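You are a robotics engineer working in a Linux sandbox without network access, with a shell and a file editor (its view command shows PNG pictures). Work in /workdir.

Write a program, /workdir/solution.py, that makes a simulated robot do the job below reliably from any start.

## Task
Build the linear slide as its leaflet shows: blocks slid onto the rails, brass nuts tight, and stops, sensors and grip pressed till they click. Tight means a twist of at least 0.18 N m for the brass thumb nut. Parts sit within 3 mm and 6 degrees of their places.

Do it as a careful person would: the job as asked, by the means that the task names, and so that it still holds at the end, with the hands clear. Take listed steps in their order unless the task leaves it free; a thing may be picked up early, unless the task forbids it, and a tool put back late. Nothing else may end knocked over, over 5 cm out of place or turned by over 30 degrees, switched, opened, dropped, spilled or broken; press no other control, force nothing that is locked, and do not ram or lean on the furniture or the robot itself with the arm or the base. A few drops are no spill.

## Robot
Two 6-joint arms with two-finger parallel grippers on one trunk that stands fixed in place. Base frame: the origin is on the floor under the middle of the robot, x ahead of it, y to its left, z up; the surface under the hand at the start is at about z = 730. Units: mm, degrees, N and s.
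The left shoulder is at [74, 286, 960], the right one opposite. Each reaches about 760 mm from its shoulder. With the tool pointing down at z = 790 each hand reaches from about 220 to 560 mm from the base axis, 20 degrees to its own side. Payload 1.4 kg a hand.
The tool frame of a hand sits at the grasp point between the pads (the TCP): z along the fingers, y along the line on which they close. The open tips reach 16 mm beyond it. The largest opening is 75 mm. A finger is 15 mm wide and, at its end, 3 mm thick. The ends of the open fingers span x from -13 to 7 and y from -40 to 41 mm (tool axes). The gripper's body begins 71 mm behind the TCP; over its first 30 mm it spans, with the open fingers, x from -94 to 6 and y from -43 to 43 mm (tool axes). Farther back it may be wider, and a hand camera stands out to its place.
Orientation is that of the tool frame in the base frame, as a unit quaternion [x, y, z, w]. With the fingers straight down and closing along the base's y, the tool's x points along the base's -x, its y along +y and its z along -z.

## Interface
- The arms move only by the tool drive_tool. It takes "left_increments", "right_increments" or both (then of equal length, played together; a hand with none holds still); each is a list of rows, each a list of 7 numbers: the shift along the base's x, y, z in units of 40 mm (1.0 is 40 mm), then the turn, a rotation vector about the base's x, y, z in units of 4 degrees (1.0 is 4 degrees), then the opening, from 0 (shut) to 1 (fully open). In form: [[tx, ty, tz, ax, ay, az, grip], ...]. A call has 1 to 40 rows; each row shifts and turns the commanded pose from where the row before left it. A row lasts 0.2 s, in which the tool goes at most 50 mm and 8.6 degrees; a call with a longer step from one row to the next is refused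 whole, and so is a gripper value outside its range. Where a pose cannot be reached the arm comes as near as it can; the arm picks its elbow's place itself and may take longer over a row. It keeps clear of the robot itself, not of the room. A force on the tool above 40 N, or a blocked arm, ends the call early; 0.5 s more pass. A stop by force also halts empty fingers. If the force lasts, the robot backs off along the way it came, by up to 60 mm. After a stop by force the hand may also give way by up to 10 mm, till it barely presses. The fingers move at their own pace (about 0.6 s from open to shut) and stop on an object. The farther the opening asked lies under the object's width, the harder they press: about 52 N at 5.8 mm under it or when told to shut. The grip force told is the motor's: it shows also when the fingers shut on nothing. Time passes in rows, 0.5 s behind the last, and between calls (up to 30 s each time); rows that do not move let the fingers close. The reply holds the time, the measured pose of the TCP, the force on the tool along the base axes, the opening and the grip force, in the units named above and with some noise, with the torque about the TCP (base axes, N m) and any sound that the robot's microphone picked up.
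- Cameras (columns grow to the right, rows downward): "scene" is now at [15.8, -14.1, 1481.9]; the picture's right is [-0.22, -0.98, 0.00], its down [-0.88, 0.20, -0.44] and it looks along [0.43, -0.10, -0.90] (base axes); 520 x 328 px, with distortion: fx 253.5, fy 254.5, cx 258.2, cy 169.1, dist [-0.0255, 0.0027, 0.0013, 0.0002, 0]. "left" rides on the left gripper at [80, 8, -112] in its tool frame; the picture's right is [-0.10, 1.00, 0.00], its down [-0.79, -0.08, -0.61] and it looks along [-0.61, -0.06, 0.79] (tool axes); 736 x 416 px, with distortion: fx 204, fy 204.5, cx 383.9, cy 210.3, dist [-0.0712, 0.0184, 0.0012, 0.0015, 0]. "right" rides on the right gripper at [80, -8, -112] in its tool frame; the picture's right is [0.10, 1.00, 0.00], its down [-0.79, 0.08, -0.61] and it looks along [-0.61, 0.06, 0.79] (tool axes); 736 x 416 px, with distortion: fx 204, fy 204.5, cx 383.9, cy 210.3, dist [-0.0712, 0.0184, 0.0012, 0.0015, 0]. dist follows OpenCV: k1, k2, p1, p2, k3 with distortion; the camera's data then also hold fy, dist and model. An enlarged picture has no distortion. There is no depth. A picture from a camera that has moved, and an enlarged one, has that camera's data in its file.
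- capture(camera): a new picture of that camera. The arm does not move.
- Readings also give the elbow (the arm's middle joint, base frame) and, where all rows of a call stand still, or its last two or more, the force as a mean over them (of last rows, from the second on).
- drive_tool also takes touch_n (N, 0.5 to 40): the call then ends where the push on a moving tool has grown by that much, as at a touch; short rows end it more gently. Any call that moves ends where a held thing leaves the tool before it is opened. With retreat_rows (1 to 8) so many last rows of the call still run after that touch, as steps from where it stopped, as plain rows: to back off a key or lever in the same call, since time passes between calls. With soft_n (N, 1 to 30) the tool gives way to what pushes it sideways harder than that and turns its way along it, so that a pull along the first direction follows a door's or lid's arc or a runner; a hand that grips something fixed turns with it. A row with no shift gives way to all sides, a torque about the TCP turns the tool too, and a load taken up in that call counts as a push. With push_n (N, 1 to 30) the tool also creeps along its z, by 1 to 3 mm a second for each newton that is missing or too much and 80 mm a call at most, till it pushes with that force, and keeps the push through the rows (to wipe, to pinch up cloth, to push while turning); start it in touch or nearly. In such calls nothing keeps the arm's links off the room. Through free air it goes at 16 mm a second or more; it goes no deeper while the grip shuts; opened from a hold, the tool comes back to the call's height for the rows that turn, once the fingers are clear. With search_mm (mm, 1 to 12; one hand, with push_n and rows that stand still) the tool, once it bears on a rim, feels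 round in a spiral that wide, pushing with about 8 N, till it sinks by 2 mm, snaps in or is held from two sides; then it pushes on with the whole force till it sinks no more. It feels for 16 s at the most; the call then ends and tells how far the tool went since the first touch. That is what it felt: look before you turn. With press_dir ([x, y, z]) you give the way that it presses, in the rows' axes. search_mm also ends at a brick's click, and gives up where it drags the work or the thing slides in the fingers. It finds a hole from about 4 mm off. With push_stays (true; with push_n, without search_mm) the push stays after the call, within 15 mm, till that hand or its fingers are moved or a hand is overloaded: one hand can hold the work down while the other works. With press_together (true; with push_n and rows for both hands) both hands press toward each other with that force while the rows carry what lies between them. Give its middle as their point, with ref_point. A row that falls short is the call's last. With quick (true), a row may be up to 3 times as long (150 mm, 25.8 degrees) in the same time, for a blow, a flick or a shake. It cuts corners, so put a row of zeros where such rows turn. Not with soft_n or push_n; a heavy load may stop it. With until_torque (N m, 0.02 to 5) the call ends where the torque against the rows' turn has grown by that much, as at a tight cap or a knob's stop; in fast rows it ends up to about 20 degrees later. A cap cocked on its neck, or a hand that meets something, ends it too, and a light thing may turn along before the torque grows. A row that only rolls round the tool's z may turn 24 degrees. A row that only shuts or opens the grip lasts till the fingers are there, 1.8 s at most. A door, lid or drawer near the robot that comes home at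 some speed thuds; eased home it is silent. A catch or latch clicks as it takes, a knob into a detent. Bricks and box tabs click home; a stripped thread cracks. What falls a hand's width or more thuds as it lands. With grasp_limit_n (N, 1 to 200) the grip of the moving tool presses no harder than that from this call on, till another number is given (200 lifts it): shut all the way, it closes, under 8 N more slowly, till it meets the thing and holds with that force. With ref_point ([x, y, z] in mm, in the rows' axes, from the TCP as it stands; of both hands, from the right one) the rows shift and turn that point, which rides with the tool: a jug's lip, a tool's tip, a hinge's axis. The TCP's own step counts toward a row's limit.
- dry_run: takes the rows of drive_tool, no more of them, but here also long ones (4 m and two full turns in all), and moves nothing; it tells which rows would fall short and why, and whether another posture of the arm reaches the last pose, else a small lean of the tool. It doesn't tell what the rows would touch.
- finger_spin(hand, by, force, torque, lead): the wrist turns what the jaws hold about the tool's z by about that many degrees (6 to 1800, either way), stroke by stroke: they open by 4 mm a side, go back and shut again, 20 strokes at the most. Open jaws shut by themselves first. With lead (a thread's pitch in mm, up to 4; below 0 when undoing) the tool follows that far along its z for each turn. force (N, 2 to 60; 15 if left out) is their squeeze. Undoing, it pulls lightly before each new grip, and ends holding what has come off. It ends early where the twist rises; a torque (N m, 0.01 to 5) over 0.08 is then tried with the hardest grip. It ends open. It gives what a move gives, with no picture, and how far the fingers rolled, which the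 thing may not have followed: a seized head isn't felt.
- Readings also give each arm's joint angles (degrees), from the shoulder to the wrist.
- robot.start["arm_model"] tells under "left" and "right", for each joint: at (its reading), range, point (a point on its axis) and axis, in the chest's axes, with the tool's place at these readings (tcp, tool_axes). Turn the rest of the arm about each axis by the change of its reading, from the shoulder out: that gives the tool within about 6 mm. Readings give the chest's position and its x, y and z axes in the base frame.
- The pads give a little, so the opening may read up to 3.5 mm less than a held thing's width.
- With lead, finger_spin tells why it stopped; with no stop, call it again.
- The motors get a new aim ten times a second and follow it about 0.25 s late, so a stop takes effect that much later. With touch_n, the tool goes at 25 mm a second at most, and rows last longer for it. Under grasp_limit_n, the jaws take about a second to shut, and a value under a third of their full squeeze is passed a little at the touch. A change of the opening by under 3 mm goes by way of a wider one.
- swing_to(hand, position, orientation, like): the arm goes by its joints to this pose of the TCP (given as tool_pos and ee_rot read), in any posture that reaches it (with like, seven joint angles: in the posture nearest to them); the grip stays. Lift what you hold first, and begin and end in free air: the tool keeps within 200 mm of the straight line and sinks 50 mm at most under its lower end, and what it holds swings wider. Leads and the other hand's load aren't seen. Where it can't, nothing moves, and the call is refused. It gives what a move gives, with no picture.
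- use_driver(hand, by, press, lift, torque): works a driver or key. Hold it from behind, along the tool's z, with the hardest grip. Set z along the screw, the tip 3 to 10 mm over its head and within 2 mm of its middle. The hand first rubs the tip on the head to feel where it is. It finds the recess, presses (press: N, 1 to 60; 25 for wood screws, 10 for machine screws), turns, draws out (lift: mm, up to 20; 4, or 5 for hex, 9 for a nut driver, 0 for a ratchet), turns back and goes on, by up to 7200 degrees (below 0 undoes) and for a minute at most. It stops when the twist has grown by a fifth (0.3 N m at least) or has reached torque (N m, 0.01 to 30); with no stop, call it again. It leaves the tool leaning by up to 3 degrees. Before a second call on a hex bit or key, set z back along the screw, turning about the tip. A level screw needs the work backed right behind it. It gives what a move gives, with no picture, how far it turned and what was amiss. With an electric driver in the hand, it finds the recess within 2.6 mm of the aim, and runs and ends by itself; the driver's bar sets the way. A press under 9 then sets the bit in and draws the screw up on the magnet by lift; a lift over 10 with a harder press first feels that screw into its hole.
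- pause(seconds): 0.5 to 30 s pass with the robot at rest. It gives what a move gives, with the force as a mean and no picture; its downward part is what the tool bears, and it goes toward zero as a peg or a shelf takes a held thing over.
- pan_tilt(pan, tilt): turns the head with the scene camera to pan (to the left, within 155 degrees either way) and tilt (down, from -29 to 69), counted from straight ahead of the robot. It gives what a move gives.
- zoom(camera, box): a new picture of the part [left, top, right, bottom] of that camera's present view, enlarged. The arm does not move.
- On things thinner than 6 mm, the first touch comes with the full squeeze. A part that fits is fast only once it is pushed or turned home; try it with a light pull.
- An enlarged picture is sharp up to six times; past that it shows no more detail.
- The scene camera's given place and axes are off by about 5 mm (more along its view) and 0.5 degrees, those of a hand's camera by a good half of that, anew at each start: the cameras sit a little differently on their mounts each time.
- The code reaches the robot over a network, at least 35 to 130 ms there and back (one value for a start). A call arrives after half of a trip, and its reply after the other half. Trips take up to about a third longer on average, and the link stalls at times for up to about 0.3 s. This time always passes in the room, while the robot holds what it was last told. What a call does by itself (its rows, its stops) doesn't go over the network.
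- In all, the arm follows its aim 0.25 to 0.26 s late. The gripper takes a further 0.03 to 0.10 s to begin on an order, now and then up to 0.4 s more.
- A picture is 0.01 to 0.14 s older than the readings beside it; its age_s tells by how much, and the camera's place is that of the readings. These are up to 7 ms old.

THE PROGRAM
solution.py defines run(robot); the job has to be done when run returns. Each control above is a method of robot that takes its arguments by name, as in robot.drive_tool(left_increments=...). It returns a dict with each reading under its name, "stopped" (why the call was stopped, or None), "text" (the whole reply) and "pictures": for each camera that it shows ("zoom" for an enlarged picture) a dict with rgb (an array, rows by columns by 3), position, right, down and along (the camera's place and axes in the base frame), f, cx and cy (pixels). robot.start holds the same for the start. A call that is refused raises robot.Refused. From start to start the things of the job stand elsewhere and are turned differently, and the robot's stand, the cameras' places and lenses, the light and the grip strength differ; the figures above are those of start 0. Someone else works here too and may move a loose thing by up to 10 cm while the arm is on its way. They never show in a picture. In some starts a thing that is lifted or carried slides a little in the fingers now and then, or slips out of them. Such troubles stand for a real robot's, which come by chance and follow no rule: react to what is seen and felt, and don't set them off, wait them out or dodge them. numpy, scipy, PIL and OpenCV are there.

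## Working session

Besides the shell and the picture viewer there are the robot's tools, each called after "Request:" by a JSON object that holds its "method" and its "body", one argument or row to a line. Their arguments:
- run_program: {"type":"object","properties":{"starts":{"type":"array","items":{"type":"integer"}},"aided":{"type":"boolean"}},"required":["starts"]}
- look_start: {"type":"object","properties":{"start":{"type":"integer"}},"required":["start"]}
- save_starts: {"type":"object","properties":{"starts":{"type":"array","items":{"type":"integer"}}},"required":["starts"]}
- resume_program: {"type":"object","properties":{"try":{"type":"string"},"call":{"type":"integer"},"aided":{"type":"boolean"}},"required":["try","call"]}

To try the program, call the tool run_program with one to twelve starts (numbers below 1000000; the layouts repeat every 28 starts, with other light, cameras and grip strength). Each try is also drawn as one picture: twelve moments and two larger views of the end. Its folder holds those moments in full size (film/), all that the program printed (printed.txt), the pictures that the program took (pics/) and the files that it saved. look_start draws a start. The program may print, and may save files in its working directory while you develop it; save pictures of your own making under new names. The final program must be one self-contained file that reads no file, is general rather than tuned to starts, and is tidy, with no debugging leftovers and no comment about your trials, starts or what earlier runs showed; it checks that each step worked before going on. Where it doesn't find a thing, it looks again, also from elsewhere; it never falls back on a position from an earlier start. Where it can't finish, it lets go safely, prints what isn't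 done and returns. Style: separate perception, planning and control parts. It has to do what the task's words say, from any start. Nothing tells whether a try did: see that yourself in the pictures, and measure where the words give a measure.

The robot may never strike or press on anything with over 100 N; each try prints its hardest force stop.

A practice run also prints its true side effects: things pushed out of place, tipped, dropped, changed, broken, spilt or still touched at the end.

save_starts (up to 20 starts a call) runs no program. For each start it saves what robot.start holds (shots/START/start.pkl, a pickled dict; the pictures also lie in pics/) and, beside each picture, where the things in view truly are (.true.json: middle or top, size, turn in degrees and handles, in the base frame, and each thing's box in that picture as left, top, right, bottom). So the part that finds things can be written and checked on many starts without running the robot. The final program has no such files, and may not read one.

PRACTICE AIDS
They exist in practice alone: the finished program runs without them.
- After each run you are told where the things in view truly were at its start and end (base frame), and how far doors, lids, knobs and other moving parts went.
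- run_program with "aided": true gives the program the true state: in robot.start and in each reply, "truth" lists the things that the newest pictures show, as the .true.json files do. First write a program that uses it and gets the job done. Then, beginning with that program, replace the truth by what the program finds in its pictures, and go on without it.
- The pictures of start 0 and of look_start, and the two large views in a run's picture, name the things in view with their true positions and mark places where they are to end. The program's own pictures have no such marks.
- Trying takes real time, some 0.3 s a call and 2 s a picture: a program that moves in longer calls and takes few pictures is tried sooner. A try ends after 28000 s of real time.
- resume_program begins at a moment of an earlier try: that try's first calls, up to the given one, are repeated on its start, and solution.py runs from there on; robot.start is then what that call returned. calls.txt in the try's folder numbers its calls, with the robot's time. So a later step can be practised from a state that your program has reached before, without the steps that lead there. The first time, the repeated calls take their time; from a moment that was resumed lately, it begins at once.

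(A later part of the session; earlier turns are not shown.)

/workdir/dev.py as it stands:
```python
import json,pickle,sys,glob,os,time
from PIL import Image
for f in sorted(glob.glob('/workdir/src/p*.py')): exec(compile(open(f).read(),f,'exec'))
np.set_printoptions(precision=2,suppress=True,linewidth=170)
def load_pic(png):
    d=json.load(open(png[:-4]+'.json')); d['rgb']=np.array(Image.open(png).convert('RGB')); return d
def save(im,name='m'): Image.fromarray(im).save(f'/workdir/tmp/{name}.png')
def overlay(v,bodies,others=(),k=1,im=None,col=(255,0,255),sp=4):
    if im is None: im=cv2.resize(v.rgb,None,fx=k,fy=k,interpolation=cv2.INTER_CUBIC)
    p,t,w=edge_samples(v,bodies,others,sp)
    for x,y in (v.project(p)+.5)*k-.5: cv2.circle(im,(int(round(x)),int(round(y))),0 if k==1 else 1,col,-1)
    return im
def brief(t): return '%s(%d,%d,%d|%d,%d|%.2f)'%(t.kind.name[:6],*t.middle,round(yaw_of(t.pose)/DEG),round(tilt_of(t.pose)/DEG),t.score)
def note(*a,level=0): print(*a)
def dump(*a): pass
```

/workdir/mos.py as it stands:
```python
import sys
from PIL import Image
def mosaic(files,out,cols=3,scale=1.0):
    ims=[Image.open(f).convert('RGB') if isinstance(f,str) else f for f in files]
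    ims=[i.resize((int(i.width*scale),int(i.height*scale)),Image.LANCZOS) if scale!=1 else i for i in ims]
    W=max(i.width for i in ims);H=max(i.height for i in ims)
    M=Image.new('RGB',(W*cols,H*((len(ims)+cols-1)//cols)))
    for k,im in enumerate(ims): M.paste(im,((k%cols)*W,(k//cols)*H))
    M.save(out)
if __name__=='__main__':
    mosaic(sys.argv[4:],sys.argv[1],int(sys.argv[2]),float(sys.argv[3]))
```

```bash
cd /workdir; for s in 0 1 7; do echo == $s; ./L 023_start$s 0 2000 'TROUBLE|STOPPED|RESYNC|RAKE|search|rub|seated|pressed|route' | cut -c1-110; done
```

```text
== 0
19 20 search left ['yellow(165,282,742|104,0|0.82)']
21 25 RESYNC True [0.08 0.05 -0.3 0.1 0.0 -0.0]
25 29 search right ['nut(181,-346,737|0,0|0.86)']
58 74 rub [-0.02 0.7 -0.23] (0, 0)
59 76 rub [-0.22 0.42 -0.2] (1.6, 0)
65 82 seated rail [0.31 -0.03 0.3] 0.12
65 82 RAKE rail(202,23,737|88,0|0.97) [54.95 -2.33 0.]
67 95 RESYNC True [0.15 -0.49 -0.8 0.1 0. -0.2]
82 122 RESYNC True [-0.12 -0.25 0.4 -0.0 0.1 -0.0]
109 156 seated rail [0.08 0.18 0.6] 0.17
134 199 RESYNC True [0.16 -0.72 -0.5 -0.0 0.0 -0.3]
162 239 RESYNC True [-0.11 -0.31 -0.5 -0. -0.0 -0.0]
242 356 RESYNC True [0.23 -0.7 0.7 0.1 -0.2 -0.31]
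274 399 RESYNC True [-0.05 -0.32 -0.5 -0.0 -0.0 -0.0]
335 481 RESYNC True [0.3 -0.5 0.28 0.08 -0.1 -0.3]
369 529 pressed 10 True [436.25 69.49 766.6]
372 532 seated stop [-0.25 0.12 0.7] 0.24
374 538 RESYNC True [-0.09 -0.5 -0.44 -0.0 0.0 0.1]
397 568 pressed 10 True [437.57 -103.85 768.7]
400 572 seated stop [-0.33 -0.18 0.4] 0.38
404 577 TROUBLE the stop is not where it was seen
406 579 search right ['stop(201,-306,738|180,180|0.94)']
430 618 RESYNC True [0.1 -0.53 0.72 0.0 0.0 -0.1]
462 664 pressed 10 True [367.33 70.1 766.34]
465 668 seated stop [0.04 0.24 0.9] 0.07
465 668 RAKE stop(210,-243,741|37,90|0.88) [54.63 6.35 0.]
467 682 RESYNC True [-0.18 -0.51 -0.8 0.1 -0.0 -0.2]
482 703 TROUBLE the stop did not go where it was pushed
484 705 search right ['stop(245,-237,738|180,180|0.90)']
506 742 RESYNC True [-0. -0.44 0.65 -0.0 0.1 -0.3]
531 778 rub [-0.59 0.18 0.2] (0, 0)
532 779 rub [-0.57 0.15 0.0] (1.6, 0)
533 781 rub [-0.53 -0.79 -1.0] (-1.6, 0)
541 790 seated stop [-0.15 0.11 1.0] 0.17
566 825 seated table [0.82 -0.84 0.4] 0.13
568 831 RESYNC True [-0.18 -0.62 -0.6 0.1 -0.0 -0.1]
596 878 RESYNC True [0.15 -0.3 0.52 -0.0 0. -0.0]
599 887 RESYNC True [0.14 -0.07 -0.0 0.1 -0.2 -0.1]
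622 920 rub [0.34 0.81 -0.8] (0, 0)
623 921 rub [0.35 0.65 -0.7] (1.6, 0)
633 940 TROUBLE the nut is not where it was seen
635 942 search left ['nut(199,-153,737|0,0|0.89)']
639 948 TROUBLE the nut is not where it was seen
641 950 search left ['nut(199,-153,737|0,0|0.90)']
641 950 RAKE nut(199,-153,737|0,0|0.90) None
641 950 RAKE nut(181,-346,737|0,0|0.86) [47.64 27.49 0.]
643 969 RESYNC True [-0.03 -0.75 0.8 -0. 0.1 0.2]
657 990 RESYNC True [0.02 -0. 0.07 -0.2 0.1 0.2]
673 1014 rub [-0.14 -0.76 -0.0] (0, 0)
674 1015 rub [-0.12 -0.08 -0.1] (1.6, 0)
675 1017 rub [0.27 -0.3 -0.17] (-1.6, 0)
676 1018 rub [-0.27 -0.06 -0.0] (0, 1.3)
677 1019 rub [-0.42 0.29 -0.2] (0, -1.3)
678 1020 rub [-0.01 -0.7 -0.52] (3, 0)
679 1022 rub [0.24 0.02 -0.6] (-3, 0)
686 1039 RESYNC True [0.06 -0.59 0.7 -0.0 0.1 -0.2]
707 1074 RESYNC True [-0.1 -0.29 0.36 0.0 0.0 0.1]
723 1098 TROUBLE the nut slipped out of the fingers
725 1099 search right ['nut(281,-31,737|0,0|0.85)']
727 1107 RESYNC True [0.01 -0.15 0.3 -0.0 0.0 -0.]
776 1178 pressed 10 True [403.23 -16.88 804.9]
779 1182 seated grip [0.82 -0.09 -0.4] 0.20
806 1216 pressed 10 True [475.48 32.09 758.9]
809 1219 seated blue sensor [0.22 0.03 0.2] 0.24
831 1260 RESYNC True [-0.26 -1.1 -0.59 0.1 -0.1 -0.4]
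862 1305 pressed 10 True [474.6 -68.42 757.6]
865 1308 seated yellow sensor [0.19 -0.16 -0.0] 0.09
867 1314 RESYNC True [0.03 -0.37 -0.7 0.0 0.1 0.3]
891 1348 seated scale bar [-0.06 0.2 0.62] 0.41
== 1
19 20 search left ['rail(179,204,737|87,0|0.95)', 'block(196,-53,740|164,0|0.95)', 'stop(181,-211,759|1,0|0.92
25 29 search right []
44 56 RESYNC True [-0.11 -0.17 0.2 -0.1 0.0 -0.1]
59 72 seated rail [-0.46 0. 1.33] 0.26
59 72 RAKE rail(179,204,737|87,0|0.95) [29.96 -1.6 0.]
61 86 RESYNC True [-0.09 -0.42 -0.7 0.0 -0.0 0.2]
78 112 TROUBLE the rail did not go where it was pushed
80 114 search right []
93 126 RESYNC True [0.05 -0.37 0.4 0.0 0.0 0.0]
96 130 search left ['rail(180,206,737|87,0|0.94)', 'grip(261,228,743|0,0|0.91)']
96 130 RAKE rail(180,206,737|87,0|0.94) [54.94 -2.6 0.]
111 158 TROUBLE the rail did not go where it was pushed
113 160 search left []
145 197 rub [0.87 0.32 1.5] (0, 0)
146 198 rub [0.29 0.3 1.37] (1.6, 0)
147 200 rub [1.12 0.1 1.16] (-1.6, 0)
148 201 rub [0.17 0.01 1.3] (0, 1.3)
149 202 rub [0.59 0.5 1.07] (0, -1.3)
150 203 rub [0.69 -0.11 1.2] (3, 0)
151 204 rub [1.24 0.1 1.38] (-3, 0)
166 218 seated rail [-0.17 0.21 1.4] 0.37
168 224 RESYNC True [-0.15 -0.63 -0.3 0.0 -0.2 -0.1]
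170 229 RESYNC True [-0.04 -0.09 0.1 -0.2 0.0 0.0]
195 264 RESYNC True [0.09 -0.3 -0.75 -0.0 -0.0 0.0]
226 303 RESYNC True [-0.03 0.21 -0.6 -0.0 -0.0 0.]
269 362 RESYNC True [0.2 0. -0.19 0.2 -0.12 -0.0]
287 379 route 10.8 z 827
299 394 route 23.3 z 936
310 417 RESYNC True [0.26 -0.74 0.6 0.2 -0.0 -0.4]
341 456 RESYNC True [-0.02 0.18 -0.5 -0.0 0.0 -0.]
423 559 rub [-0.6 -0.35 -1.26] (0, 0)
428 565 pressed 10 True [440.11 116.39 769.4]
431 568 seated stop [-0.17 0. 0.73] 0.12
454 595 seated stop [-0.37 -0.03 0.8] 0.37
478 627 pressed 10 True [367.78 115.29 770.1]
481 630 seated stop [-0.16 0.14 0.3] 0.10
485 636 TROUBLE the stop is not where it was seen
487 638 search right ['stop(179,-210,759|0,0|0.90)']
494 645 TROUBLE the stop is not where it was seen
496 647 search right ['stop(179,-210,759|0,0|0.89)']
500 652 TROUBLE the stop is not where it was seen
502 654 search right []
515 664 RESYNC True [0.29 -1.03 -1.0 0.2 -0.3 -0.3]
518 667 search left ['stop(173,-242,738|180,180|0.93)', 'grip(260,228,742|0,0|0.98)']
520 673 RESYNC True [0.08 0.12 -0.3 0.0 0.0 -0.0]
524 678 TROUBLE the stop is not where it was seen
526 680 search right ['stop(181,-210,759|0,0|0.93)']
528 686 RESYNC True [-0.07 -0.06 -0.4 -0.0 -0.1 -0.1]
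531 694 RESYNC True [0.05 -0.17 0.2 -0.0 0.0 0.0]
558 724 pressed 10 True [369.09 -55.65 768.1]
561 727 seated stop [-0.24 0.03 0.4] 0.31
586 758 seated table [-0.74 0.28 0.2] 0.14
599 777 RESYNC True [-0.11 0.33 0.0 -0.0 -0.0 0.0]
611 790 rub [0.17 0.06 -1.2] (0, 0)
612 792 rub [0. -0.03 -1.21] (1.6, 0)
613 793 rub [0.44 -0.14 -1.2] (-1.6, 0)
614 794 rub [-0.11 0.72 -1.1] (0, 1.3)
615 795 rub [-0.16 0.74 -1.1] (0, -1.3)
616 796 rub [0.24 0.11 -1.2] (3, 0)
617 797 rub [0.45 0.04 -1.2] (-3, 0)
624 814 RESYNC True [-0.27 -0.8 -0.9 0.2 -0.06 0.6]
648 844 rub [-0.11 -0.26 -0.4] (0, 0)
649 845 rub [-0.07 0.21 -0.6] (1.6, 0)
650 846 rub [0.01 0.27 -0.5] (-1.6, 0)
651 848 rub [-0.32 -0.41 -0.3] (0, 1.3)
652 849 rub [-0.02 0.83 -0.4] (0, -1.3)
653 850 rub [-0.1 -0.38 -0.57] (3, 0)
654 851 rub [0.02 0.41 -0.5] (-3, 0)
677 887 RESYNC True [-0.04 0.14 -0.4 0.2 -0.0 -0.0]
687 898 rub [0.14 0.16 -0.8] (0, 0)
715 943 RESYNC True [0.33 -0.68 0.5 0.2 0.0 0.2]
808 1050 seated grip [1. -0.19 -0.91] 0.35
830 1076 rub [-0.72 0.89 -0.6] (0, 0)
831 1077 rub [-0.73 0.69 -0.8] (1.6, 0)
832 1078 rub [-0.39 0.74 -0.8] (-1.6, 0)
837 1083 pressed 10 True [477.79 78.76 759.0]
840 1086 seated blue sensor [0.1 -0.02 0.21] 0.17
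842 1092 RESYNC True [-0.38 -0.81 -1.1 0.2 0.3 0.1]
873 1135 pressed 10 True [478.22 -22.33 760.5]
876 1138 seated yellow sensor [0.14 -0.05 0.7] 0.41
878 1144 RESYNC True [0.21 -0.38 0.5 0.0 -0.0 -0.2]
904 1179 seated scale bar [-0.33 0.15 1.0] 0.65
== 7
19 20 search left ['grip(294,219,743|0,0|0.96)']
21 25 RESYNC True [0.08 -0.1 -0.25 -0.1 -0.0 -0.1]
25 28 search right []
39 47 RESYNC True [0.48 0.04 0.2 -0.5 0.0 -0.7]
39 47 TROUBLE the rail slipped out of the fingers
41 48 search right ['rail(380,56,737|88,0|0.75)']
68 79 seated rail [-0.24 -0.3 0.43] 0.39
100 116 rub [1.39 -1.02 0.7] (0, 0)
101 118 rub [0.98 -0.95 0.6] (1.6, 0)
102 119 rub [1.54 -0.34 0.1] (-1.6, 0)
103 120 rub [-0.2 -0.14 0.17] (0, 1.3)
104 121 rub [0.1 0.44 0.01] (0, -1.3)
105 122 rub [-0.07 -0.55 -0.1] (3, 0)
106 124 rub [0.47 -0.15 -0.3] (-3, 0)
117 135 rub [0.32 -0.17 0.4] (0, 0)
118 136 rub [0.06 -0. 0.49] (1.6, 0)
119 137 rub [0.53 0.14 0.2] (-1.6, 0)
120 139 rub [-0.31 0.06 0.3] (0, 1.3)
121 140 rub [0.16 0.47 0.0] (0, -1.3)
122 141 rub [-0.11 -0.04 0.1] (3, 0)
123 142 rub [0.43 0.19 -0.3] (-3, 0)
134 154 rub [1.11 -0.59 1.3] (0, 0)
135 155 rub [0.84 -0.46 1.3] (1.6, 0)
136 156 rub [1.13 -0.21 0.9] (-1.6, 0)
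137 157 rub [0.6 -0.17 0.69] (0, 1.3)
138 158 rub [0.49 0.39 0.6] (0, -1.3)
139 160 rub [0.4 -0.23 0.71] (3, 0)
140 161 rub [0.78 0.05 0.5] (-3, 0)
152 174 rub [0.91 -0.65 1.2] (0, 0)
153 175 rub [0.75 -0.65 1.0] (1.6, 0)
154 176 rub [0.96 -0. 0.72] (-1.6, 0)
155 178 rub [0.38 -0.45 0.7] (0, 1.3)
156 179 rub [0.59 0.02 0.4] (0, -1.3)
157 180 rub [0.53 -0.51 0.4] (3, 0)
158 181 rub [0.91 -0.18 0.3] (-3, 0)
171 196 rub [0.54 0.58 -0.4] (0, 0)
172 197 rub [0.44 0.55 -0.3] (1.6, 0)
173 198 rub [0.77 0.58 -0.4] (-1.6, 0)
174 199 rub [-0.06 0.93 -0.3] (0, 1.3)
175 200 rub [-0.26 1.37 -0.6] (0, -1.3)
176 201 rub [-0.23 0.62 -0.6] (3, 0)
177 203 rub [0.2 0.58 -0.68] (-3, 0)
180 205 TROUBLE the rail does not go in
190 222 RESYNC True [-0.02 -0.16 -0.4 0.2 -0.0 -0.2]
218 257 seated rail [-0.41 -0.54 -0.3] 0.26
220 263 RESYNC True [-0.1 -0.66 -0.49 -0.1 0.0 0.2]
250 306 RESYNC True [0.02 -0.3 0.39 0.2 -0.0 0.2]
252 312 RESYNC True [0.09 0.03 -0.3 0.1 -0.0 -0.1]
253 312 TROUBLE the block is not where it was seen
255 314 search left ['block(516,52,754|87,0|0.93)']
287 356 RESYNC True [0.14 0.04 0.1 -0.2 -0.1 -0.]
299 370 TROUBLE the block did not go where it was pushed
301 372 search left ['block(511,-52,755|88,0|0.94)']
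303 376 RESYNC True [-0.07 0.19 -0.6 0.4 0.0 -0.1]
378 472 RESYNC True [-0.21 -0.99 -1.0 0.2 -0.2 -0.2]
414 522 TROUBLE the block is not where it was seen
416 524 search right ['block(504,-207,755|87,0|0.94)']
479 611 RESYNC True [0.15 -0.7 -0.79 0.1 0.2 0.3]
509 654 RESYNC True [-0.03 -0.28 0.4 -0.0 -0.0 -0.0]
545 702 TROUBLE the block did not go where it was pushed
547 704 search right ['block(432,-210,755|86,0|0.95)']
598 765 TROUBLE the block does not run onto its rail
600 767 search right ['block(434,-209,755|88,0|0.95)']
621 798 RESYNC True [0.03 0.03 0.1 -0.2 0.2 -0.1]
730 919 pressed 10 True [510.54 4.06 768.2]
733 922 seated stop [-0.18 -0.5 0.6] 0.15
755 948 pressed 10 True [505.04 -167.84 768.4]
758 951 seated stop [-0.22 -0.35 0.6] 0.26
761 956 TROUBLE the stop is not where it was seen
763 958 search right ['stop(286,-441,738|-180,180|0.88)']
793 994 seated stop [-0.22 -0.04 0.7] 0.09
814 1034 RESYNC True [0.16 -0.81 0.6 0.3 -0.5 -0.5]
840 1070 pressed 10 True [432.37 -164.72 770.5]
843 1074 seated stop [-0.11 -0.01 0.4] 0.27
843 1074 route 12.4 z 847
861 1097 route 6.8 z 895
877 1119 seated table [0.53 -0.42 0.1] 0.11
879 1126 RESYNC True [-0.1 -0.27 -0.56 0.0 0.1 0.1]
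900 1153 rub [-0.4 1.18 -1.41] (0, 0)
926 1189 rub [0.02 0.64 -0.7] (0, 0)
927 1190 rub [-0.3 0.52 -0.95] (1.6, 0)
928 1191 rub [0.15 0.32 -1.0] (-1.6, 0)
929 1192 rub [-0.59 0.5 -1.16] (0, 1.3)
930 1194 rub [-0.16 1.44 -1.1] (0, -1.3)
931 1195 rub [-0.05 0.55 -1.1] (3, 0)
932 1196 rub [0.14 0.39 -1.2] (-3, 0)
960 1238 rub [0.71 -0.02 -0.9] (0, 0)
961 1239 rub [0.67 -0.02 -0.9] (1.6, 0)
962 1240 rub [0.82 -0.09 -0.8] (-1.6, 0)
963 1241 rub [0.73 0.06 -0.9] (0, 1.3)
964 1242 rub [0.83 0.67 -0.8] (0, -1.3)
965 1244 rub [0.61 -0.15 -1.1] (3, 0)
966 1245 rub [1.11 0.7 -1.13] (-3, 0)
971 1255 RAKE nut(668,-295,737|0,0|0.92) [-47.63 -27.5 0.]
971 1255 route 61.8 z 934
997 1293 route 10.5 z 934
1011 1314 rub [-0.32 -0.26 -1.2] (0, 0)
1012 1315 rub [0.09 0.39 -1.1] (1.6, 0)
1013 1316 rub [0.29 0.71 -1.4] (-1.6, 0)
1091 1390 RESYNC True [0.2 -0.84 -1.03 0.4 -0.3 -0.4]
1093 1394 RESYNC True [0.06 0.1 0.02 -0.0 -0.1 -0.2]
1106 1410 RESYNC True [0.06 0.03 -0.2 0.2 -0.0 -0.0]
1111 1416 rub [-0.41 -0.48 -1.0] (0, 0)
1116 1422 pressed 10 True [471.54 -81.08 801.2]
1119 1425 seated grip [0.67 -0.18 0.1] 0.24
1144 1454 pressed 10 True [400.5 -28.48 758.96]
1147 1458 seated yellow sensor [-0.01 -0.13 0.2] 0.06
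1173 1492 pressed 10 True [396.08 -128.46 761.5]
1176 1496 seated blue sensor [-0.16 -0.19 0.5] 0.72
1213 1546 rub [-1.22 -1.12 -0.3] (0, 0)
1219 1552 seated scale bar [-0.07 -0.51 -0.3] 0.16
```

```bash
cd /workdir; export OMP_NUM_THREADS=1; ./L 023_start1 482 535 'LEG|see|TROUBLE|settle' | cut -c1-150;  ./L 023_start0 628 641 'LEG|see|TROUBLE|settle' | cut -c1-150; ./L 023_start0 400 406 'LEG|see|TROUBLE|settle' | cut -c1-150; ./L 023_start7 758 763 'LEG|see|TROUBLE|settle' | cut -c1-150; cat show.py; python show.py 023_start1 485 494 500 524
```

```text
485 636 see stop 1 0.20 52 [1.1 1.64 0.0] [0.0 -0.0 -0.] chi 0
485 636 TROUBLE the stop is not where it was seen
487 638 LEG stop(179,-210,759|0,0|0.90) right site cost 5.3 hold [0. 0. 27.5] y head -0 90 lean -15 -15 [367.96 -56.31 736.]
491 642 see stop 1 0.75 86 [1.55 0.4 0.0] [0.0 -0.0 -0.] chi 0
493 645 settle [-1.08 -0.74 2.2] 2
494 645 see stop 1 0.23 54 [1.35 -2. 0.0] [-0.0 -0.0 -0.] chi 1
494 645 TROUBLE the stop is not where it was seen
496 647 LEG stop(179,-210,759|0,0|0.89) right site cost 7.8 hold [0. 0. 32.5] y head 0 45 lean -5 -5 [367.96 -56.31 736.]
500 652 see stop 1 0.00 0 [0. 0. 0.] [0. 0. 0.] chi 0
500 652 TROUBLE the stop is not where it was seen
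518 667 LEG stop(173,-242,738|180,180|0.93) right ground cost 19.7 hold [0. 0. 27.5] y head -15 90 lean -30 50 [440. -249.58 746.68]
524 678 see stop 1 0.10 120 [3.25 9.7 0.0] [0.1 -0.0 -0.0] chi 10
524 678 TROUBLE the stop is not where it was seen
526 680 LEG stop(181,-210,759|0,0|0.93) left site cost 7.4 hold [0. 0. 32.5] y head 30 45 lean -20 -20 [367.96 -56.31 736.]
532 694 see stop 1 0.91 109 [-0.49 -3.1 2.4] [-0.2 0.0 -0.0] chi 5
629 931 LEG nut(200,-152,737|0,0|0.89) left site cost 6.7 hold [0. 0. 11.5] y head 30 60 lean -5 -5 [366.21 10.47 781.6]
633 940 see nut 1 0.42 154 [0.25 -1.0 0.1] [-0.0 -0. 0.] chi 0
633 940 TROUBLE the nut is not where it was seen
635 942 LEG nut(199,-153,737|0,0|0.89) left site cost 6.4 hold [0. 0. 11.5] y head 30 60 lean -5 -5 [366.21 10.47 781.6]
639 948 see nut 1 0.47 167 [2.01 -0.1 0.2] [-0.0 -0.0 0.0] chi 0
639 948 TROUBLE the nut is not where it was seen
400 572 see bed 4 0.97 369 [-0.58 -0.3 0.4] [0.0 0.0 0.0] chi 2
400 572 LEG stop(197,-298,760|0,0|0.93) right site cost 3.8 hold [0. 0. 32.5] y head -30 135 lean -20 -20 [366.16 68.57 736.]
404 577 see stop 1 0.43 124 [0.82 -6.4 -0.1] [-0.0 -0.0 0.0] chi 4
404 577 TROUBLE the stop is not where it was seen
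406 579 LEG stop(201,-306,738|180,180|0.94) right ground cost 20.2 hold [0. 0. 27.5] y head -45 90 lean -25 50 [260. -29.06 749.02]
758 951 see bed 4 0.93 332 [-0.25 0.2 0.3] [0.0 -0.0 0.0] chi 0
758 951 LEG stop(280,-427,759|0,0|0.92) right site cost 0.3 hold [0. 0. 32.5] y head -60 43 lean 10 10 [439.21 6.63 736.]
761 956 see stop 1 0.33 134 [-1.96 -0.3 -0.1] [0.0 0.0 -0.0] chi 0
761 956 TROUBLE the stop is not where it was seen
763 958 LEG stop(248,-324,759|0,0|0.97) right site cost 0.4 hold [0. 0. 32.5] y head -75 43 lean 10 10 [439.21 6.63 736.]
"""show.py run_dir call... : overlays of the fits at these calls"""
from dev import *
import devrun
from mos import mosaic
@functools.lru_cache(None)
def pics(d):
    P=sorted((int(os.path.basename(p).split('_')[0]),p) for p in glob.glob(d+'/pics/*.png')); P=[p for n,p in P if n]
    C=[int(l.split()[0]) for l in open(d+'/calls.txt') if l.split()[3] in('zoom','capture')]
    return dict(zip(C[::-1],P[::-1]))
def load(d,f):
    a=devrun.get(f); n=int(os.path.basename(f)[:4]); a[0].rgb=np.array(Image.open(pics(d)[n]).convert('RGB')); return a
if __name__=='__main__':
    d=glob.glob('runs/'+sys.argv[1])[0]; ims=[]
    for n in map(int,sys.argv[2:]):
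        im=np.array(Image.open(pics(d)[n]).convert('RGB')); im=(255*(im/255.)**.7).astype(np.uint8)
        for f in glob.glob(d+'/v/%04d_*.pkl'%n):
            a=load(d,f)
            if len(a)>2: overlay(a[0],a[1],a[2]+[Body(gripper_shape(round(a[4])),a[3])],im=im,col=(0,255,255) if 'held' in f else (255,255,0) if 'meas' in f else (255,0,255))
        cv2.putText(im,str(n),(5,18),0,.6,(255,255,255),2); ims.append(Image.fromarray(im))
    mosaic(ims,'tmp/m.png',2 if len(ims)>1 else 1)
```

View /workdir/tmp/m.png

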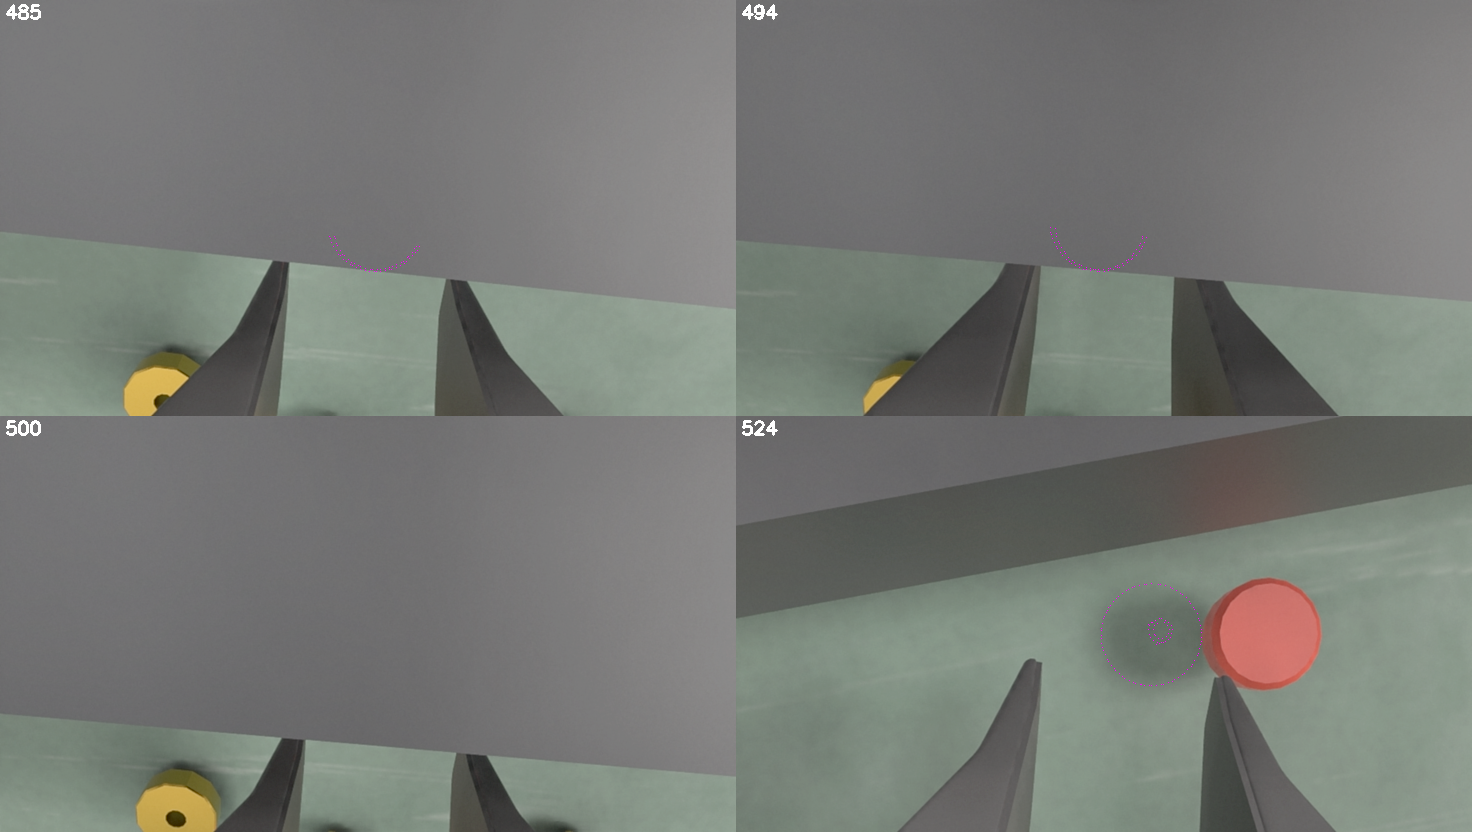

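```bash
cd /workdir; export OMP_NUM_THREADS=1; ./L 023_start7 69 135 'LEG|held|offer|dipped|sunk| in |see bed' | cut -c1-120 | tail -42; python show.py 023_start7 107 124 141 159
```

```text
87 101 see bed 2 0.94 520 [0.52 -0.1 -1.2] [-0.0 0.1 -0.1] chi 4
87 101 held rail 0.76 181 [0.19 -0.1 0.1] [0. 0.0 0.1]
89 102 see bed 2 0.96 540 [0.19 -0.3 -0.5] [-0.1 0.0 -0.0] chi 3
89 102 held rail 0.76 181 [0.08 0. -0.0] [-0.0 0.1 -0.0]
89 102 offer [-2.13 -3.12 -5.9] [0.0 0.0 -0.1] across 1.53
90 104 offer [-1.73 -3.02 -6.2] [0.0 0.0 -0.2] across 1.51
91 105 offer [-3.14 -3.01 -6.2] [0.0 0.3 -0.0] across 1.48
92 106 offer [-3.99 -2.28 -6.5] [0.3 0.6 -0.0] across 1.50
93 107 offer [-1.36 -2.29 -6.3] [0.2 -0.0 -0.1] across 1.27
94 108 offer [-4.12 -3.38 -6.2] [-0.0 0.5 -0.0] across 2.37
95 110 offer [-3.44 -2.99 -6.2] [0.1 0.4 -0.0] across 1.62
96 111 offer [-0.6 -0.98 -6.31] [0.5 -0.2 -0.0] across 2.04
97 112 offer [-3.45 -2.56 -6.3] [0.2 0.4 -0.0] across 1.26
98 113 offer [-3.22 -2.65 -6.3] [0.1 0.3 -0.0] across 1.17
99 115 dipped [1.11 1.4 0.89]
107 125 sunk [-0.21 -1.32 10.7] 0
108 125 see bed 2 0.96 548 [-0.27 -0.3 -1.0] [-0.1 0.1 -0.0] chi 4
108 125 held rail 0.76 180 [0.03 0.0 0.0] [0. -0.0 -0.0]
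108 125 in [0.6 -0.48 11.5] [-1.14 0.4 0.0]
111 128 see bed 2 0.96 518 [0.09 0.6 0.2] [0.0 -0.0 -0.0] chi 1
111 128 held rail 0.77 181 [-0.09 -0.0 0.0] [0.0 -0.1 0.0]
113 129 see bed 2 0.95 533 [0.04 -0.1 -0.6] [-0.0 0.0 -0.] chi 2
113 129 held rail 0.76 180 [-0.04 0.0 0.1] [-0. 0.1 -0.0]
113 129 offer [-2.97 -3.93 -6.3] [-0.1 0.1 -0.1] across 2.24
114 130 offer [-1.85 -2.6 -6.32] [0.0 0.0 -0.2] across 1.09
115 132 offer [-2.56 -1.79 -6.5] [0.3 0.2 -0.1] across 0.03
116 134 dipped [0.28 0.47 0.8]
124 143 sunk [-0.38 -0.88 10.8] 0
125 143 see bed 2 0.96 546 [-0.08 -0.5 -0.6] [-0.1 0.1 0.0] chi 2
125 143 held rail 0.77 181 [0.13 0.0 -0.1] [-0. -0.0 -0.0]
125 143 in [0.52 -0.55 11.4] [-1.1 0.4 -0.1]
128 146 see bed 2 0.95 519 [-0.03 0.1 -0.0] [0.0 0.0 -0.] chi 0
128 146 held rail 0.78 181 [-0.06 -0.0 0.2] [0. 0.0 0.0]
130 148 see bed 2 0.96 530 [-0.36 0.2 -0.5] [0.0 0.0 -0.0] chi 1
130 148 held rail 0.77 180 [0.01 -0.0 -0.8] [-0.0 -0.5 0.0]
130 148 offer [-4.68 -4.2 -8.68] [-0.8 0.2 -0.0] across 2.29
131 149 offer [-3.15 -2.97 -8.4] [-0.6 0.0 -0.1] across 0.71
132 150 offer [-3.22 -2.94 -8.5] [-0.6 0.0 -0.1] across 0.66
133 152 dipped [0.65 1.19 1.4]Traceback (most recent call last):
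  File "/workdir/show.py", line 15, in <module>
    im=np.array(Image.open(pics(d)[n]).convert('RGB')); im=(255*(im/255.)**.7).astype(np.uint8)
                           ~~~~~~~^^^
KeyError: 107
```

View /workdir/tmp/m.png

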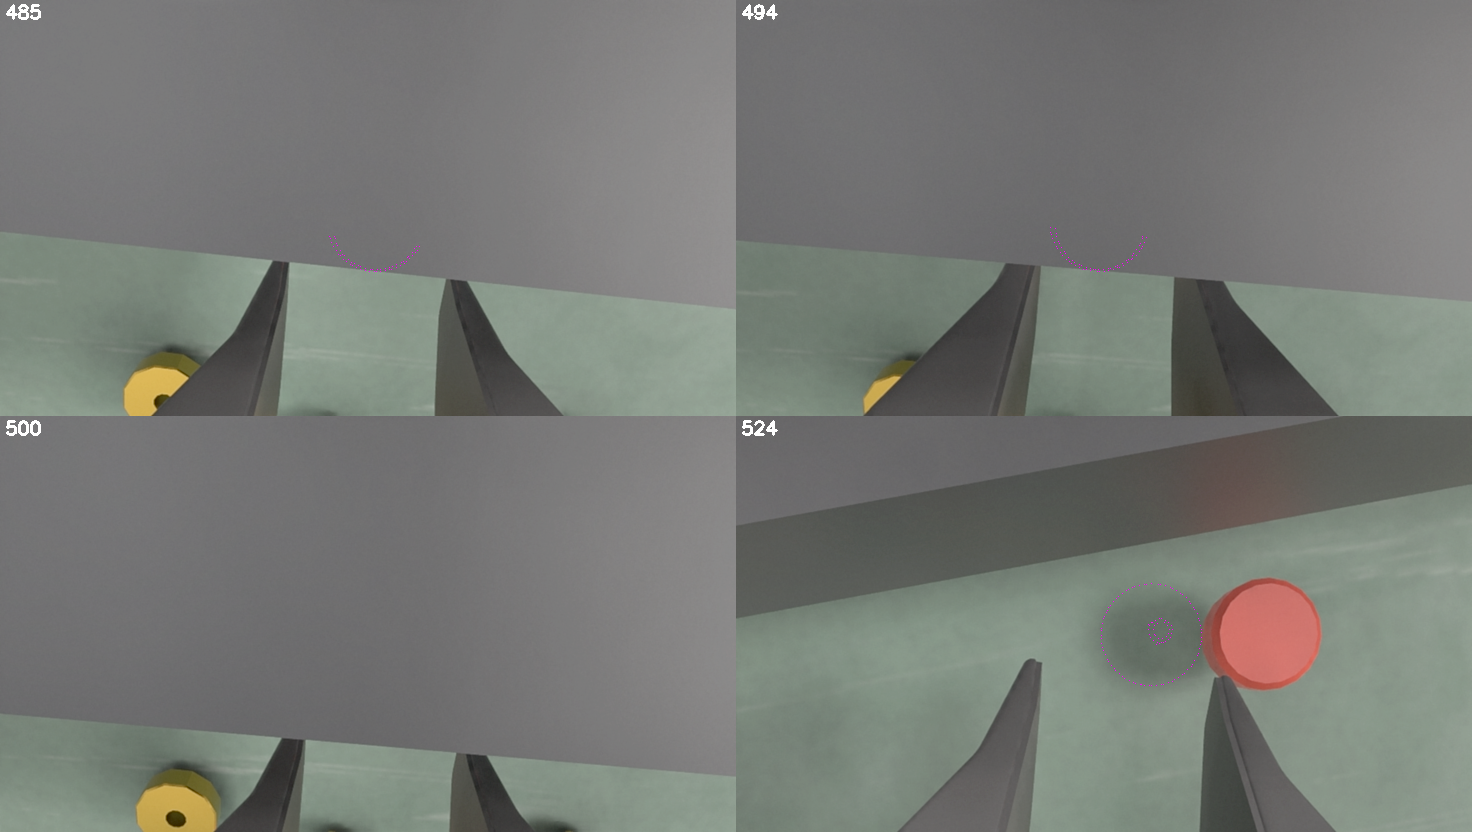

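```bash
cd /workdir; export OMP_NUM_THREADS=1; ./L 023_start7 68 87 'LEG|held|see rail' | cut -c1-140; ./L 023_start7 180 216 'LEG|held' | cut -c1-140; python show.py 023_start7 87 113
```

```text
68 79 LEG rail(380,56,737|88,0|0.75) right site cost 3.3 hold [40. 0. 11.] y head 88 88 lean 15 15 [436.22 -79.32 744.]
71 83 see rail 1 0.69 246 [-1.27 1.0 1.0] [0.0 -0.0 0.2] chi 1
74 86 see rail 1 0.73 233 [0.11 -0.2 0.3] [-0.0 -0.0 -0.0] chi 0
77 89 see rail 1 0.75 225 [-0.53 1.1 0.3] [0. -0.0 0.0] chi 0
87 101 held rail 0.76 181 [0.19 -0.1 0.1] [0. 0.0 0.1]
184 210 held rail 0.74 180 [0.23 -0.0 0.6] [0.0 -0.9 0.1]
188 217 LEG rail(301,1,737|58,0|0.75) left site cost 1.4 hold [0. 0. 11.] y head -122 -92 lean 20 20 [436.22 -79.32 744.]
204 241 held rail 0.56 204 [0.08 -0.1 -0.9] [0.0 0.1 0.1]
204 241 held rail 1.00 227 [-33.23 -0.1 10.6] [-0.4 0.3 0.3]
206 243 held rail 1.00 182 [-0.27 0.0 0.3] [0. -0.1 -0.0]
215 254 held rail 1.00 183 [-0.09 -0.0 0.2] [0.0 -0.3 0.0]
```

View /workdir/tmp/m.png

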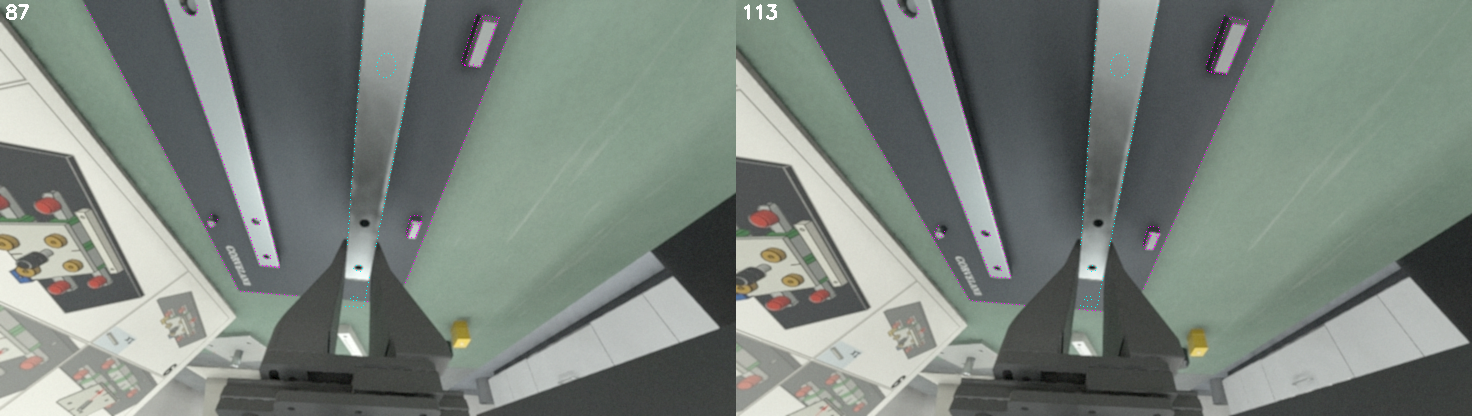

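```bash
cd /workdir; sed -n '/^class Fit/,$p' src/p3_view.py; ./L 023_start7 219 303 'LEG|block \[|TROUBLE|shove|pushed|down|measure|search' | cut -c1-120
```

```text
class Fit:
    """A twist about a point that lays edges on a picture, with the share of them that it shows and their number."""

    def __init__(self, about, twist, cov, weights=np.zeros(0), found=np.zeros(0)):
        self.twist, self.cov, self.motion, self.found = twist, cov, motion_about(about, twist), found
        self.count = float(weights.sum())
        self.support = float(weights @ found) / max(self.count, 1)

    def good(self, support=0.6, count=25):
        return self.support >= support and self.count >= count


def align(view, samples, about, cov, twist, reaches):
    """Refines a twist, searching so many pixels to each side of the edges in each round."""
    home, home_tangents, weights = samples
    prior, first = np.linalg.inv(cov), twist
    for reach in reaches:
        pull = prior @ (twist - first * (reach > 2))
        motion = motion_about(about, twist)
        points = apply(motion, home)
        pixels, normals = image_edges(view, points, home_tangents @ motion[:3, :3].T)
        J = np.einsum("ni,nij->nj", normals, pixel_rates(view, points, about + twist[:3]))
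        offsets, quality = match_edges(view, pixels, normals, reach)
        step = np.zeros(6)
        for scale in np.geomspace(reach * 0.8, max(reach * 0.25, 0.7), 5):
            belief = quality / (1 + ((offsets - (J @ step)[:, None]) / scale) ** 2) ** 2
            pick = (np.arange(len(J)), belief.argmax(1))
            w = weights * belief[pick] * 0.25 / scale ** 2
            info = (J.T * w) @ J + prior
            step = np.linalg.solve(info, (J.T * w) @ offsets[pick] - pull)
        twist = twist + step
    close = quality * (np.abs(offsets - (J @ step)[:, None]) < 1.0 + 0.2 * view.scale_at(points.mean(0)))
    return Fit(about, twist, np.linalg.inv(info), weights, np.minimum(2 * close.max(1), 1))


def rival_twists(view, samples, about, cov, fit):
    """Twists that may do better than a fit: they leave the edges that it has found in place, and move the others."""
    points, weights, root = apply(fit.motion, samples[0]), samples[2], np.linalg.cholesky(cov)
    pixels, normals = image_edges(view, points, samples[1] @ fit.motion[:3, :3].T)
    rates = pixel_rates(view, points, about + fit.twist[:3]) @ root
    J = np.einsum("ni,nij->nj", normals, rates)
    kept, missed = weights * fit.found, weights * (1.001 - fit.found)
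    for _ in range(3):
        ways = eigh((J.T * missed) @ J, (J.T * kept) @ J + 3 * np.eye(6))[1]
        kept = weights * fit.found / (1 + (J @ unit(ways[:, -1]) / 0.5) ** 2)
    for way in unit(ways.T[:-3:-1]):
        speed = math.sqrt(missed @ (J @ way) ** 2 / missed.sum())
        amounts = np.linspace(-5.5, 5.5, 2 * int(min(4 * speed, 40)) + 3)
        moved = pixels[:, None] + (rates @ way)[:, None] * amounts[:, None]
        score = (missed + 0.3 * kept) @ np.minimum(view.contrast(moved, normals, 1.3), 8)
        best = amounts[np.argmax(score * (np.abs(amounts) * speed > 2))]
        if abs(best) * speed > 2:
            yield fit.twist + root @ way * best


def improved(view, samples, about, cov, fit):
    """Frees a fit that has stuck with only some of its edges in place."""
    for _ in range(3):
        twists = rival_twists(view, samples, about, cov, fit) if 0.3 < fit.support < 0.94 else ()
        best = max((align(view, samples, about, cov, twist, [4, 2.5, 2]) for twist in twists),
                   key=lambda rival: rival.support, default=fit)
        if best.support < fit.support + 0.025:
            break
        fit = best
    return fit


def likely_shifts(view, samples, spread):
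    """The shifts in pixels, within a covariance, that bring most edges onto edges of the picture."""
    points, tangents, weights = (column[::len(column) // 200 + 1] for column in samples)
    pixels, normals = image_edges(view, points, tangents)
    reach = np.clip(3.2 * np.sqrt(np.diag(spread)), 2, 70)
    step = max(1.5, reach.max() / 16)
    shifts = np.stack(np.meshgrid(*(np.arange(-int(r / step), int(r / step) + 1) * step for r in reach)), -1)
    flat = shifts.reshape(-1, 2)
    score = weights @ np.minimum(view.contrast(pixels[:, None] + flat, normals, 1.3 if step < 2.5 else 2.2), 8)
    score = score * (1 - 0.015 * np.sum(flat @ np.linalg.inv(spread) * flat, 1))
    score = score.reshape(shifts.shape[:2]).astype(np.float32)
    peaks = (score >= cv2.dilate(score, np.ones((3, 3)))) & (score >= min(0.75 * score.max(), score.max()))
    return shifts[peaks][np.argsort(-score[peaks])[:3]]


def locate(view, bodies, others, about, cov):
    """Fits bodies, which move as one by a twist of the given covariance, to a view."""
    samples = edge_samples(view, bodies, others)
    if len(samples[0]) < 8:
        return Fit(about, np.zeros(6), cov)
    rates = pixel_rates(view, samples[0], about)
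    mean = rates.mean(0)
    spread = mean @ cov @ mean.T + 0.3 * np.eye(2)
    gain = cov @ mean.T @ np.linalg.inv(spread)
    rest = math.sqrt(max(np.einsum("nij,jk,nik->", rates, cov - gain @ mean @ cov, rates) / len(rates), 0))
    reaches = [reach for reach in (16, 10, 6) if reach < 3 * rest] + [4, 2.5]
    best = None
    for shift in likely_shifts(view, samples, spread):
        fit = align(view, samples, about, cov, gain @ shift, reaches)
        if best is None or fit.support > best.support + 0.01:
            best = fit
        if best.support > 0.88:
            break
    if norm(mean @ best.twist) > 4:
        points, tangents, weights = edge_samples(view, [body.moved(best.motion) for body in bodies], others)
        if len(points) < 8:
            return Fit(about, np.zeros(6), cov)
        samples = (apply(inv(best.motion), points), tangents @ best.motion[:3, :3], weights)
    return improved(view, samples, about, cov, align(view, samples, about, cov, best.twist, [2.5, 2]))
246 297 down [1.57 0.63 1.9]
253 312 measure block 0.91 226 [1.78 -1.4 -0.2] [0.5 -0.4 -0.4]
253 312 block [133.58 -39.39 13.7] -0.47
253 312 TROUBLE the block is not where it was seen
255 314 search left ['block(516,52,754|87,0|0.93)']
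255 314 SITE block [28.2 -36. 16.]
255 314 LEG block(516,52,754|87,0|0.93) left site cost 1.4 hold [0. 0. 14.] y head -93 -92 lean 20 20 [512.83 52.09 744.
273 335 down [-0.54 0.82 -1.0]
278 343 measure block 0.88 227 [1.45 0.6 -0.5] [0.2 -0.0 0.2]
278 343 block [135.48 -36.97 13.4] 0.15
281 348 shove [-4.38 -10.61 -1.5]
282 350 shove [-2.11 -4.41 -3.4]
282 350 pushed [-1.6 -4.88 0.59] tip z 14.64
285 353 measure block 0.96 227 [-0.18 1.9 1.2] [0.1 -0.6 1.8]
285 353 block [96.93 -36.84 14.6] 2.00
288 356 measure block 0.95 255 [-0.05 -0.0 0.4] [-0.0 -0.1 0.0]
288 356 block [96.86 -36.82 15.1] 2.09
291 361 shove [-1.96 -3.8 -0.73]
292 363 shove [-2.44 -3.76 -2.1]
293 365 shove [-2.64 -2.67 -3.3]
293 365 pushed [-0.06 -3.09 -0.4] tip z 19.81
294 365 measure block 0.96 199 [0.99 2.0 0.0] [0.1 0.0 -1.4]
294 365 block [33.45 -37.73 15.2] 0.68
296 367 measure block 0.93 200 [0.35 -0.1 -0.1] [0. -0.0 -0.3]
296 367 block [29.26 -38.09 15.1] 0.31
299 370 measure block 0.96 225 [0.19 0.3 -0.5] [-0.0 0.0 -0.1]
299 370 block [29.59 -38.25 14.5] 0.16
299 370 TROUBLE the block did not go where it was pushed
301 372 search left ['block(511,-52,755|88,0|0.94)']
301 372 SITE block [28.2 -36. 16.]
301 372 LEG block(511,-52,755|88,0|0.94) left site cost 2.8 hold [0. 0. 14.] y head -92 -92 lean 35 35 [512.83 52.09 744
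```

```bash
cd /workdir; ./L 023_start7 380 705 'LEG|block \[|TROUBLE|shove|pushed|down|search' | cut -c1-100 | awk '{k=$3; if(k=="block"&&p=="block"){l=$0;next} if(l!=""){print l;l=""} print; p=k}' | sed -n '1,6p;28,80p'
```

```text
398 501 down [0.13 0.34 0.1]
403 508 block [-134.26 -37.47 14.1] -0.39
406 514 shove [-1.59 12.01 -0.5]
407 516 shove [-0.27 33.19 -0.6]
408 517 pushed [0.06 34.72 -0.1] tip z 11.91
411 520 block [-125.72 -37.73 14.8] -0.75
454 572 LEG block(271,-385,741|128,0|0.95) right site cost 4.3 hold [0. 0. 33.] None head -67 73 lea
475 602 down [0.79 0.29 3.1]
482 616 block [134.83 34.23 14.7] 0.26
487 623 shove [-0.97 -12.5 1.2]
488 626 shove [0.39 -7.49 0.2]
488 626 pushed [-1.11 -8.25 -0.7] tip z 10.89
491 628 block [98.7 35.56 16.01] 0.49
494 631 block [98.64 35.6 16.09] 0.46
497 636 shove [-3.14 -5.32 0.1]
498 638 shove [-1.84 -1.95 -0.7]
499 640 shove [-2.6 -4.06 -0.89]
499 640 pushed [-0.12 -4.74 -0.0] tip z 17.20
500 640 block [34.39 35.48 15.7] 0.32
507 646 block [28.53 35.44 15.8] 0.12
507 646 SITE block [-28.2 36. 16.]
507 646 LEG block(735,-403,740|39,0|0.93) right site cost 8.8 hold [0. 0. 33.] None head -21 28 lean
533 685 down [0.77 -0.36 0.3]
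538 692 block [-134.57 34.97 14.6] -0.74
541 698 shove [1.99 15.92 1.7]
542 698 pushed [1.55 40.56 -0.6] tip z 9.36
545 702 block [-131.1 34.6 14.73] -2.52
545 702 TROUBLE the block did not go where it was pushed
547 704 search right ['block(432,-210,755|86,0|0.95)']
547 704 SITE block [-28.2 36. 16.]
550 708 block [-131.1 34.89 14.] -2.20
553 714 shove [-0.74 18.23 0.9]
554 715 pushed [0.89 41.11 0.] tip z 9.99
557 718 block [-130.88 34.48 14.1] -1.07
560 720 block [-130.92 34.49 13.9] -1.04
564 726 shove [-2.07 18.27 -0.9]
565 727 pushed [1.44 40.92 0.2] tip z 12.09
568 730 block [-130.82 34.24 14.1] -0.53
571 733 block [-130.84 34.22 13.9] -0.55
574 738 shove [1.05 19.09 -0.0]
575 739 pushed [1.42 40.84 0.2] tip z 11.02
578 742 block [-130.81 33.98 14.0] 0.07
581 744 block [-130.8 34. 13.94] 0.02
584 750 shove [0.4 18.67 -0.47]
585 751 pushed [1.44 40.78 0.1] tip z 11.56
588 754 block [-130.72 33.98 14.1] 0.04
591 756 block [-130.65 33.98 14.0] 0.09
594 761 shove [1.04 18.92 0.3]
595 762 pushed [1.42 40.67 0.0] tip z 10.76
598 765 block [-130.61 33.91 14.2] 0.34
598 765 TROUBLE the block does not run onto its rail
600 767 search right ['block(434,-209,755|88,0|0.95)']
600 767 SITE block [-28.2 36. 16.]
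600 767 LEG block(434,-209,755|88,0|0.95) right site cost 1.3 hold [0. 0. 14.] y head 88 88 lean 10 
617 790 down [0.07 0.38 0.9]
622 798 block [-133.51 35.08 14.2] 0.40
626 804 shove [-0.34 7.66 0.6]
627 806 shove [-1.19 21.77 -0.1]
628 807 pushed [0.14 22.54 -0.2] tip z 11.16
```

```bash
cd /workdir; export OMP_NUM_THREADS=1; ./L 023_start1 59 113 'RAKE|see|settle|TROUBLE|shove|pushed|search' | cut -c1-110; ./L 023_start1 113 166 'LEG|held|dipped|sunk| in ' | cut -c1-130; python show.py 023_start1 66 78 80 111
```

```text
59 72 see bed 1 0.94 366 [-0.14 -0.1 -0.3] [-0.0 0.0 0.] chi 0
59 72 RAKE rail(179,204,737|87,0|0.95) [29.96 -1.6 0.]
65 95 see rail 1 0.79 186 [-7.03 -0.3 -3.4] [-0.1 0.1 1.2] chi 1
68 99 settle [-1.6 -0.6 -3.04] 3
73 106 settle [2.04 -2.97 -10.8] 4
74 108 shove [14.07 -4.13 -11.8]
75 109 pushed [25.18 -1.34 0.] tip z 23.39
78 112 see rail 1 0.43 220 [-6.51 -0.1 0.9] [-0.0 0.1 0.4] chi 3
78 112 TROUBLE the rail did not go where it was pushed
80 114 search right []
96 130 search left ['rail(180,206,737|87,0|0.94)', 'grip(261,228,743|0,0|0.91)']
96 130 RAKE rail(180,206,737|87,0|0.94) [54.94 -2.6 0.]
100 144 see rail 1 0.98 146 [0.55 -2.7 -0.8] [-0.1 -0.2 -0.3] chi 1
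101 145 settle [-1.04 -1.04 -0.9] 1
106 151 settle [2.23 -0.99 -0.4] 4
107 153 shove [6.33 0.09 -5.0]
108 155 shove [9.06 -0.58 -7.8]
108 155 pushed [6.7 1.36 0.] tip z 17.79
111 158 see rail 1 0.30 156 [7.72 -1.1 -0.6] [-0.1 -0.3 -4.6] chi 6
111 158 TROUBLE the rail did not go where it was pushed
113 160 search left []
125 165 LEG rail(221,201,737|90,0|0.98) left site cost 1.6 hold [0. 0. 11.] y head -90 -90 lean 10 10 [368.25 29.69 744.]
139 190 held rail 1.00 210 [-0.08 -0.0 0.0] [0.0 0.0 0.0]
141 192 held rail 0.99 199 [0.15 -0.0 -0.2] [0.0 0.1 0.0]
144 196 dipped [0.31 -0.85 1.5]
152 205 sunk [-0.1 0.25 12.35] 0
153 205 held rail 1.00 190 [-0.01 0.0 -0.1] [0.0 -0.1 0.0]
153 205 in [0.6 -1.21 12.58] [0.7 0.2 0.1]
156 208 held rail 1.00 205 [-0.09 0.0 0.2] [0.0 -0.0 -0.0]
158 209 held rail 1.00 199 [0.1 -0.03 -0.1] [0.0 0.1 0.0]
161 214 dipped [-0.54 0.76 -2.3]
162 215 sunk [-0.01 0.14 1.4] 0
163 215 held rail 0.98 190 [0.06 -0. -0.0] [0.0 -0.0 0.0]
163 215 in [0.26 0.15 1.3] [0.2 0.9 0.0]
166 218 LEG block(501,-175,740|175,0|0.94) right site cost 2.7 hold [0. 0. 14.] y head -5 90 lean 40 40 [440.7 163.45 744.]Traceback (most recent call last):
  File "/workdir/show.py", line 15, in <module>
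    im=np.array(Image.open(pics(d)[n]).convert('RGB')); im=(255*(im/255.)**.7).astype(np.uint8)
                           ~~~~~~~^^^
KeyError: 66
```

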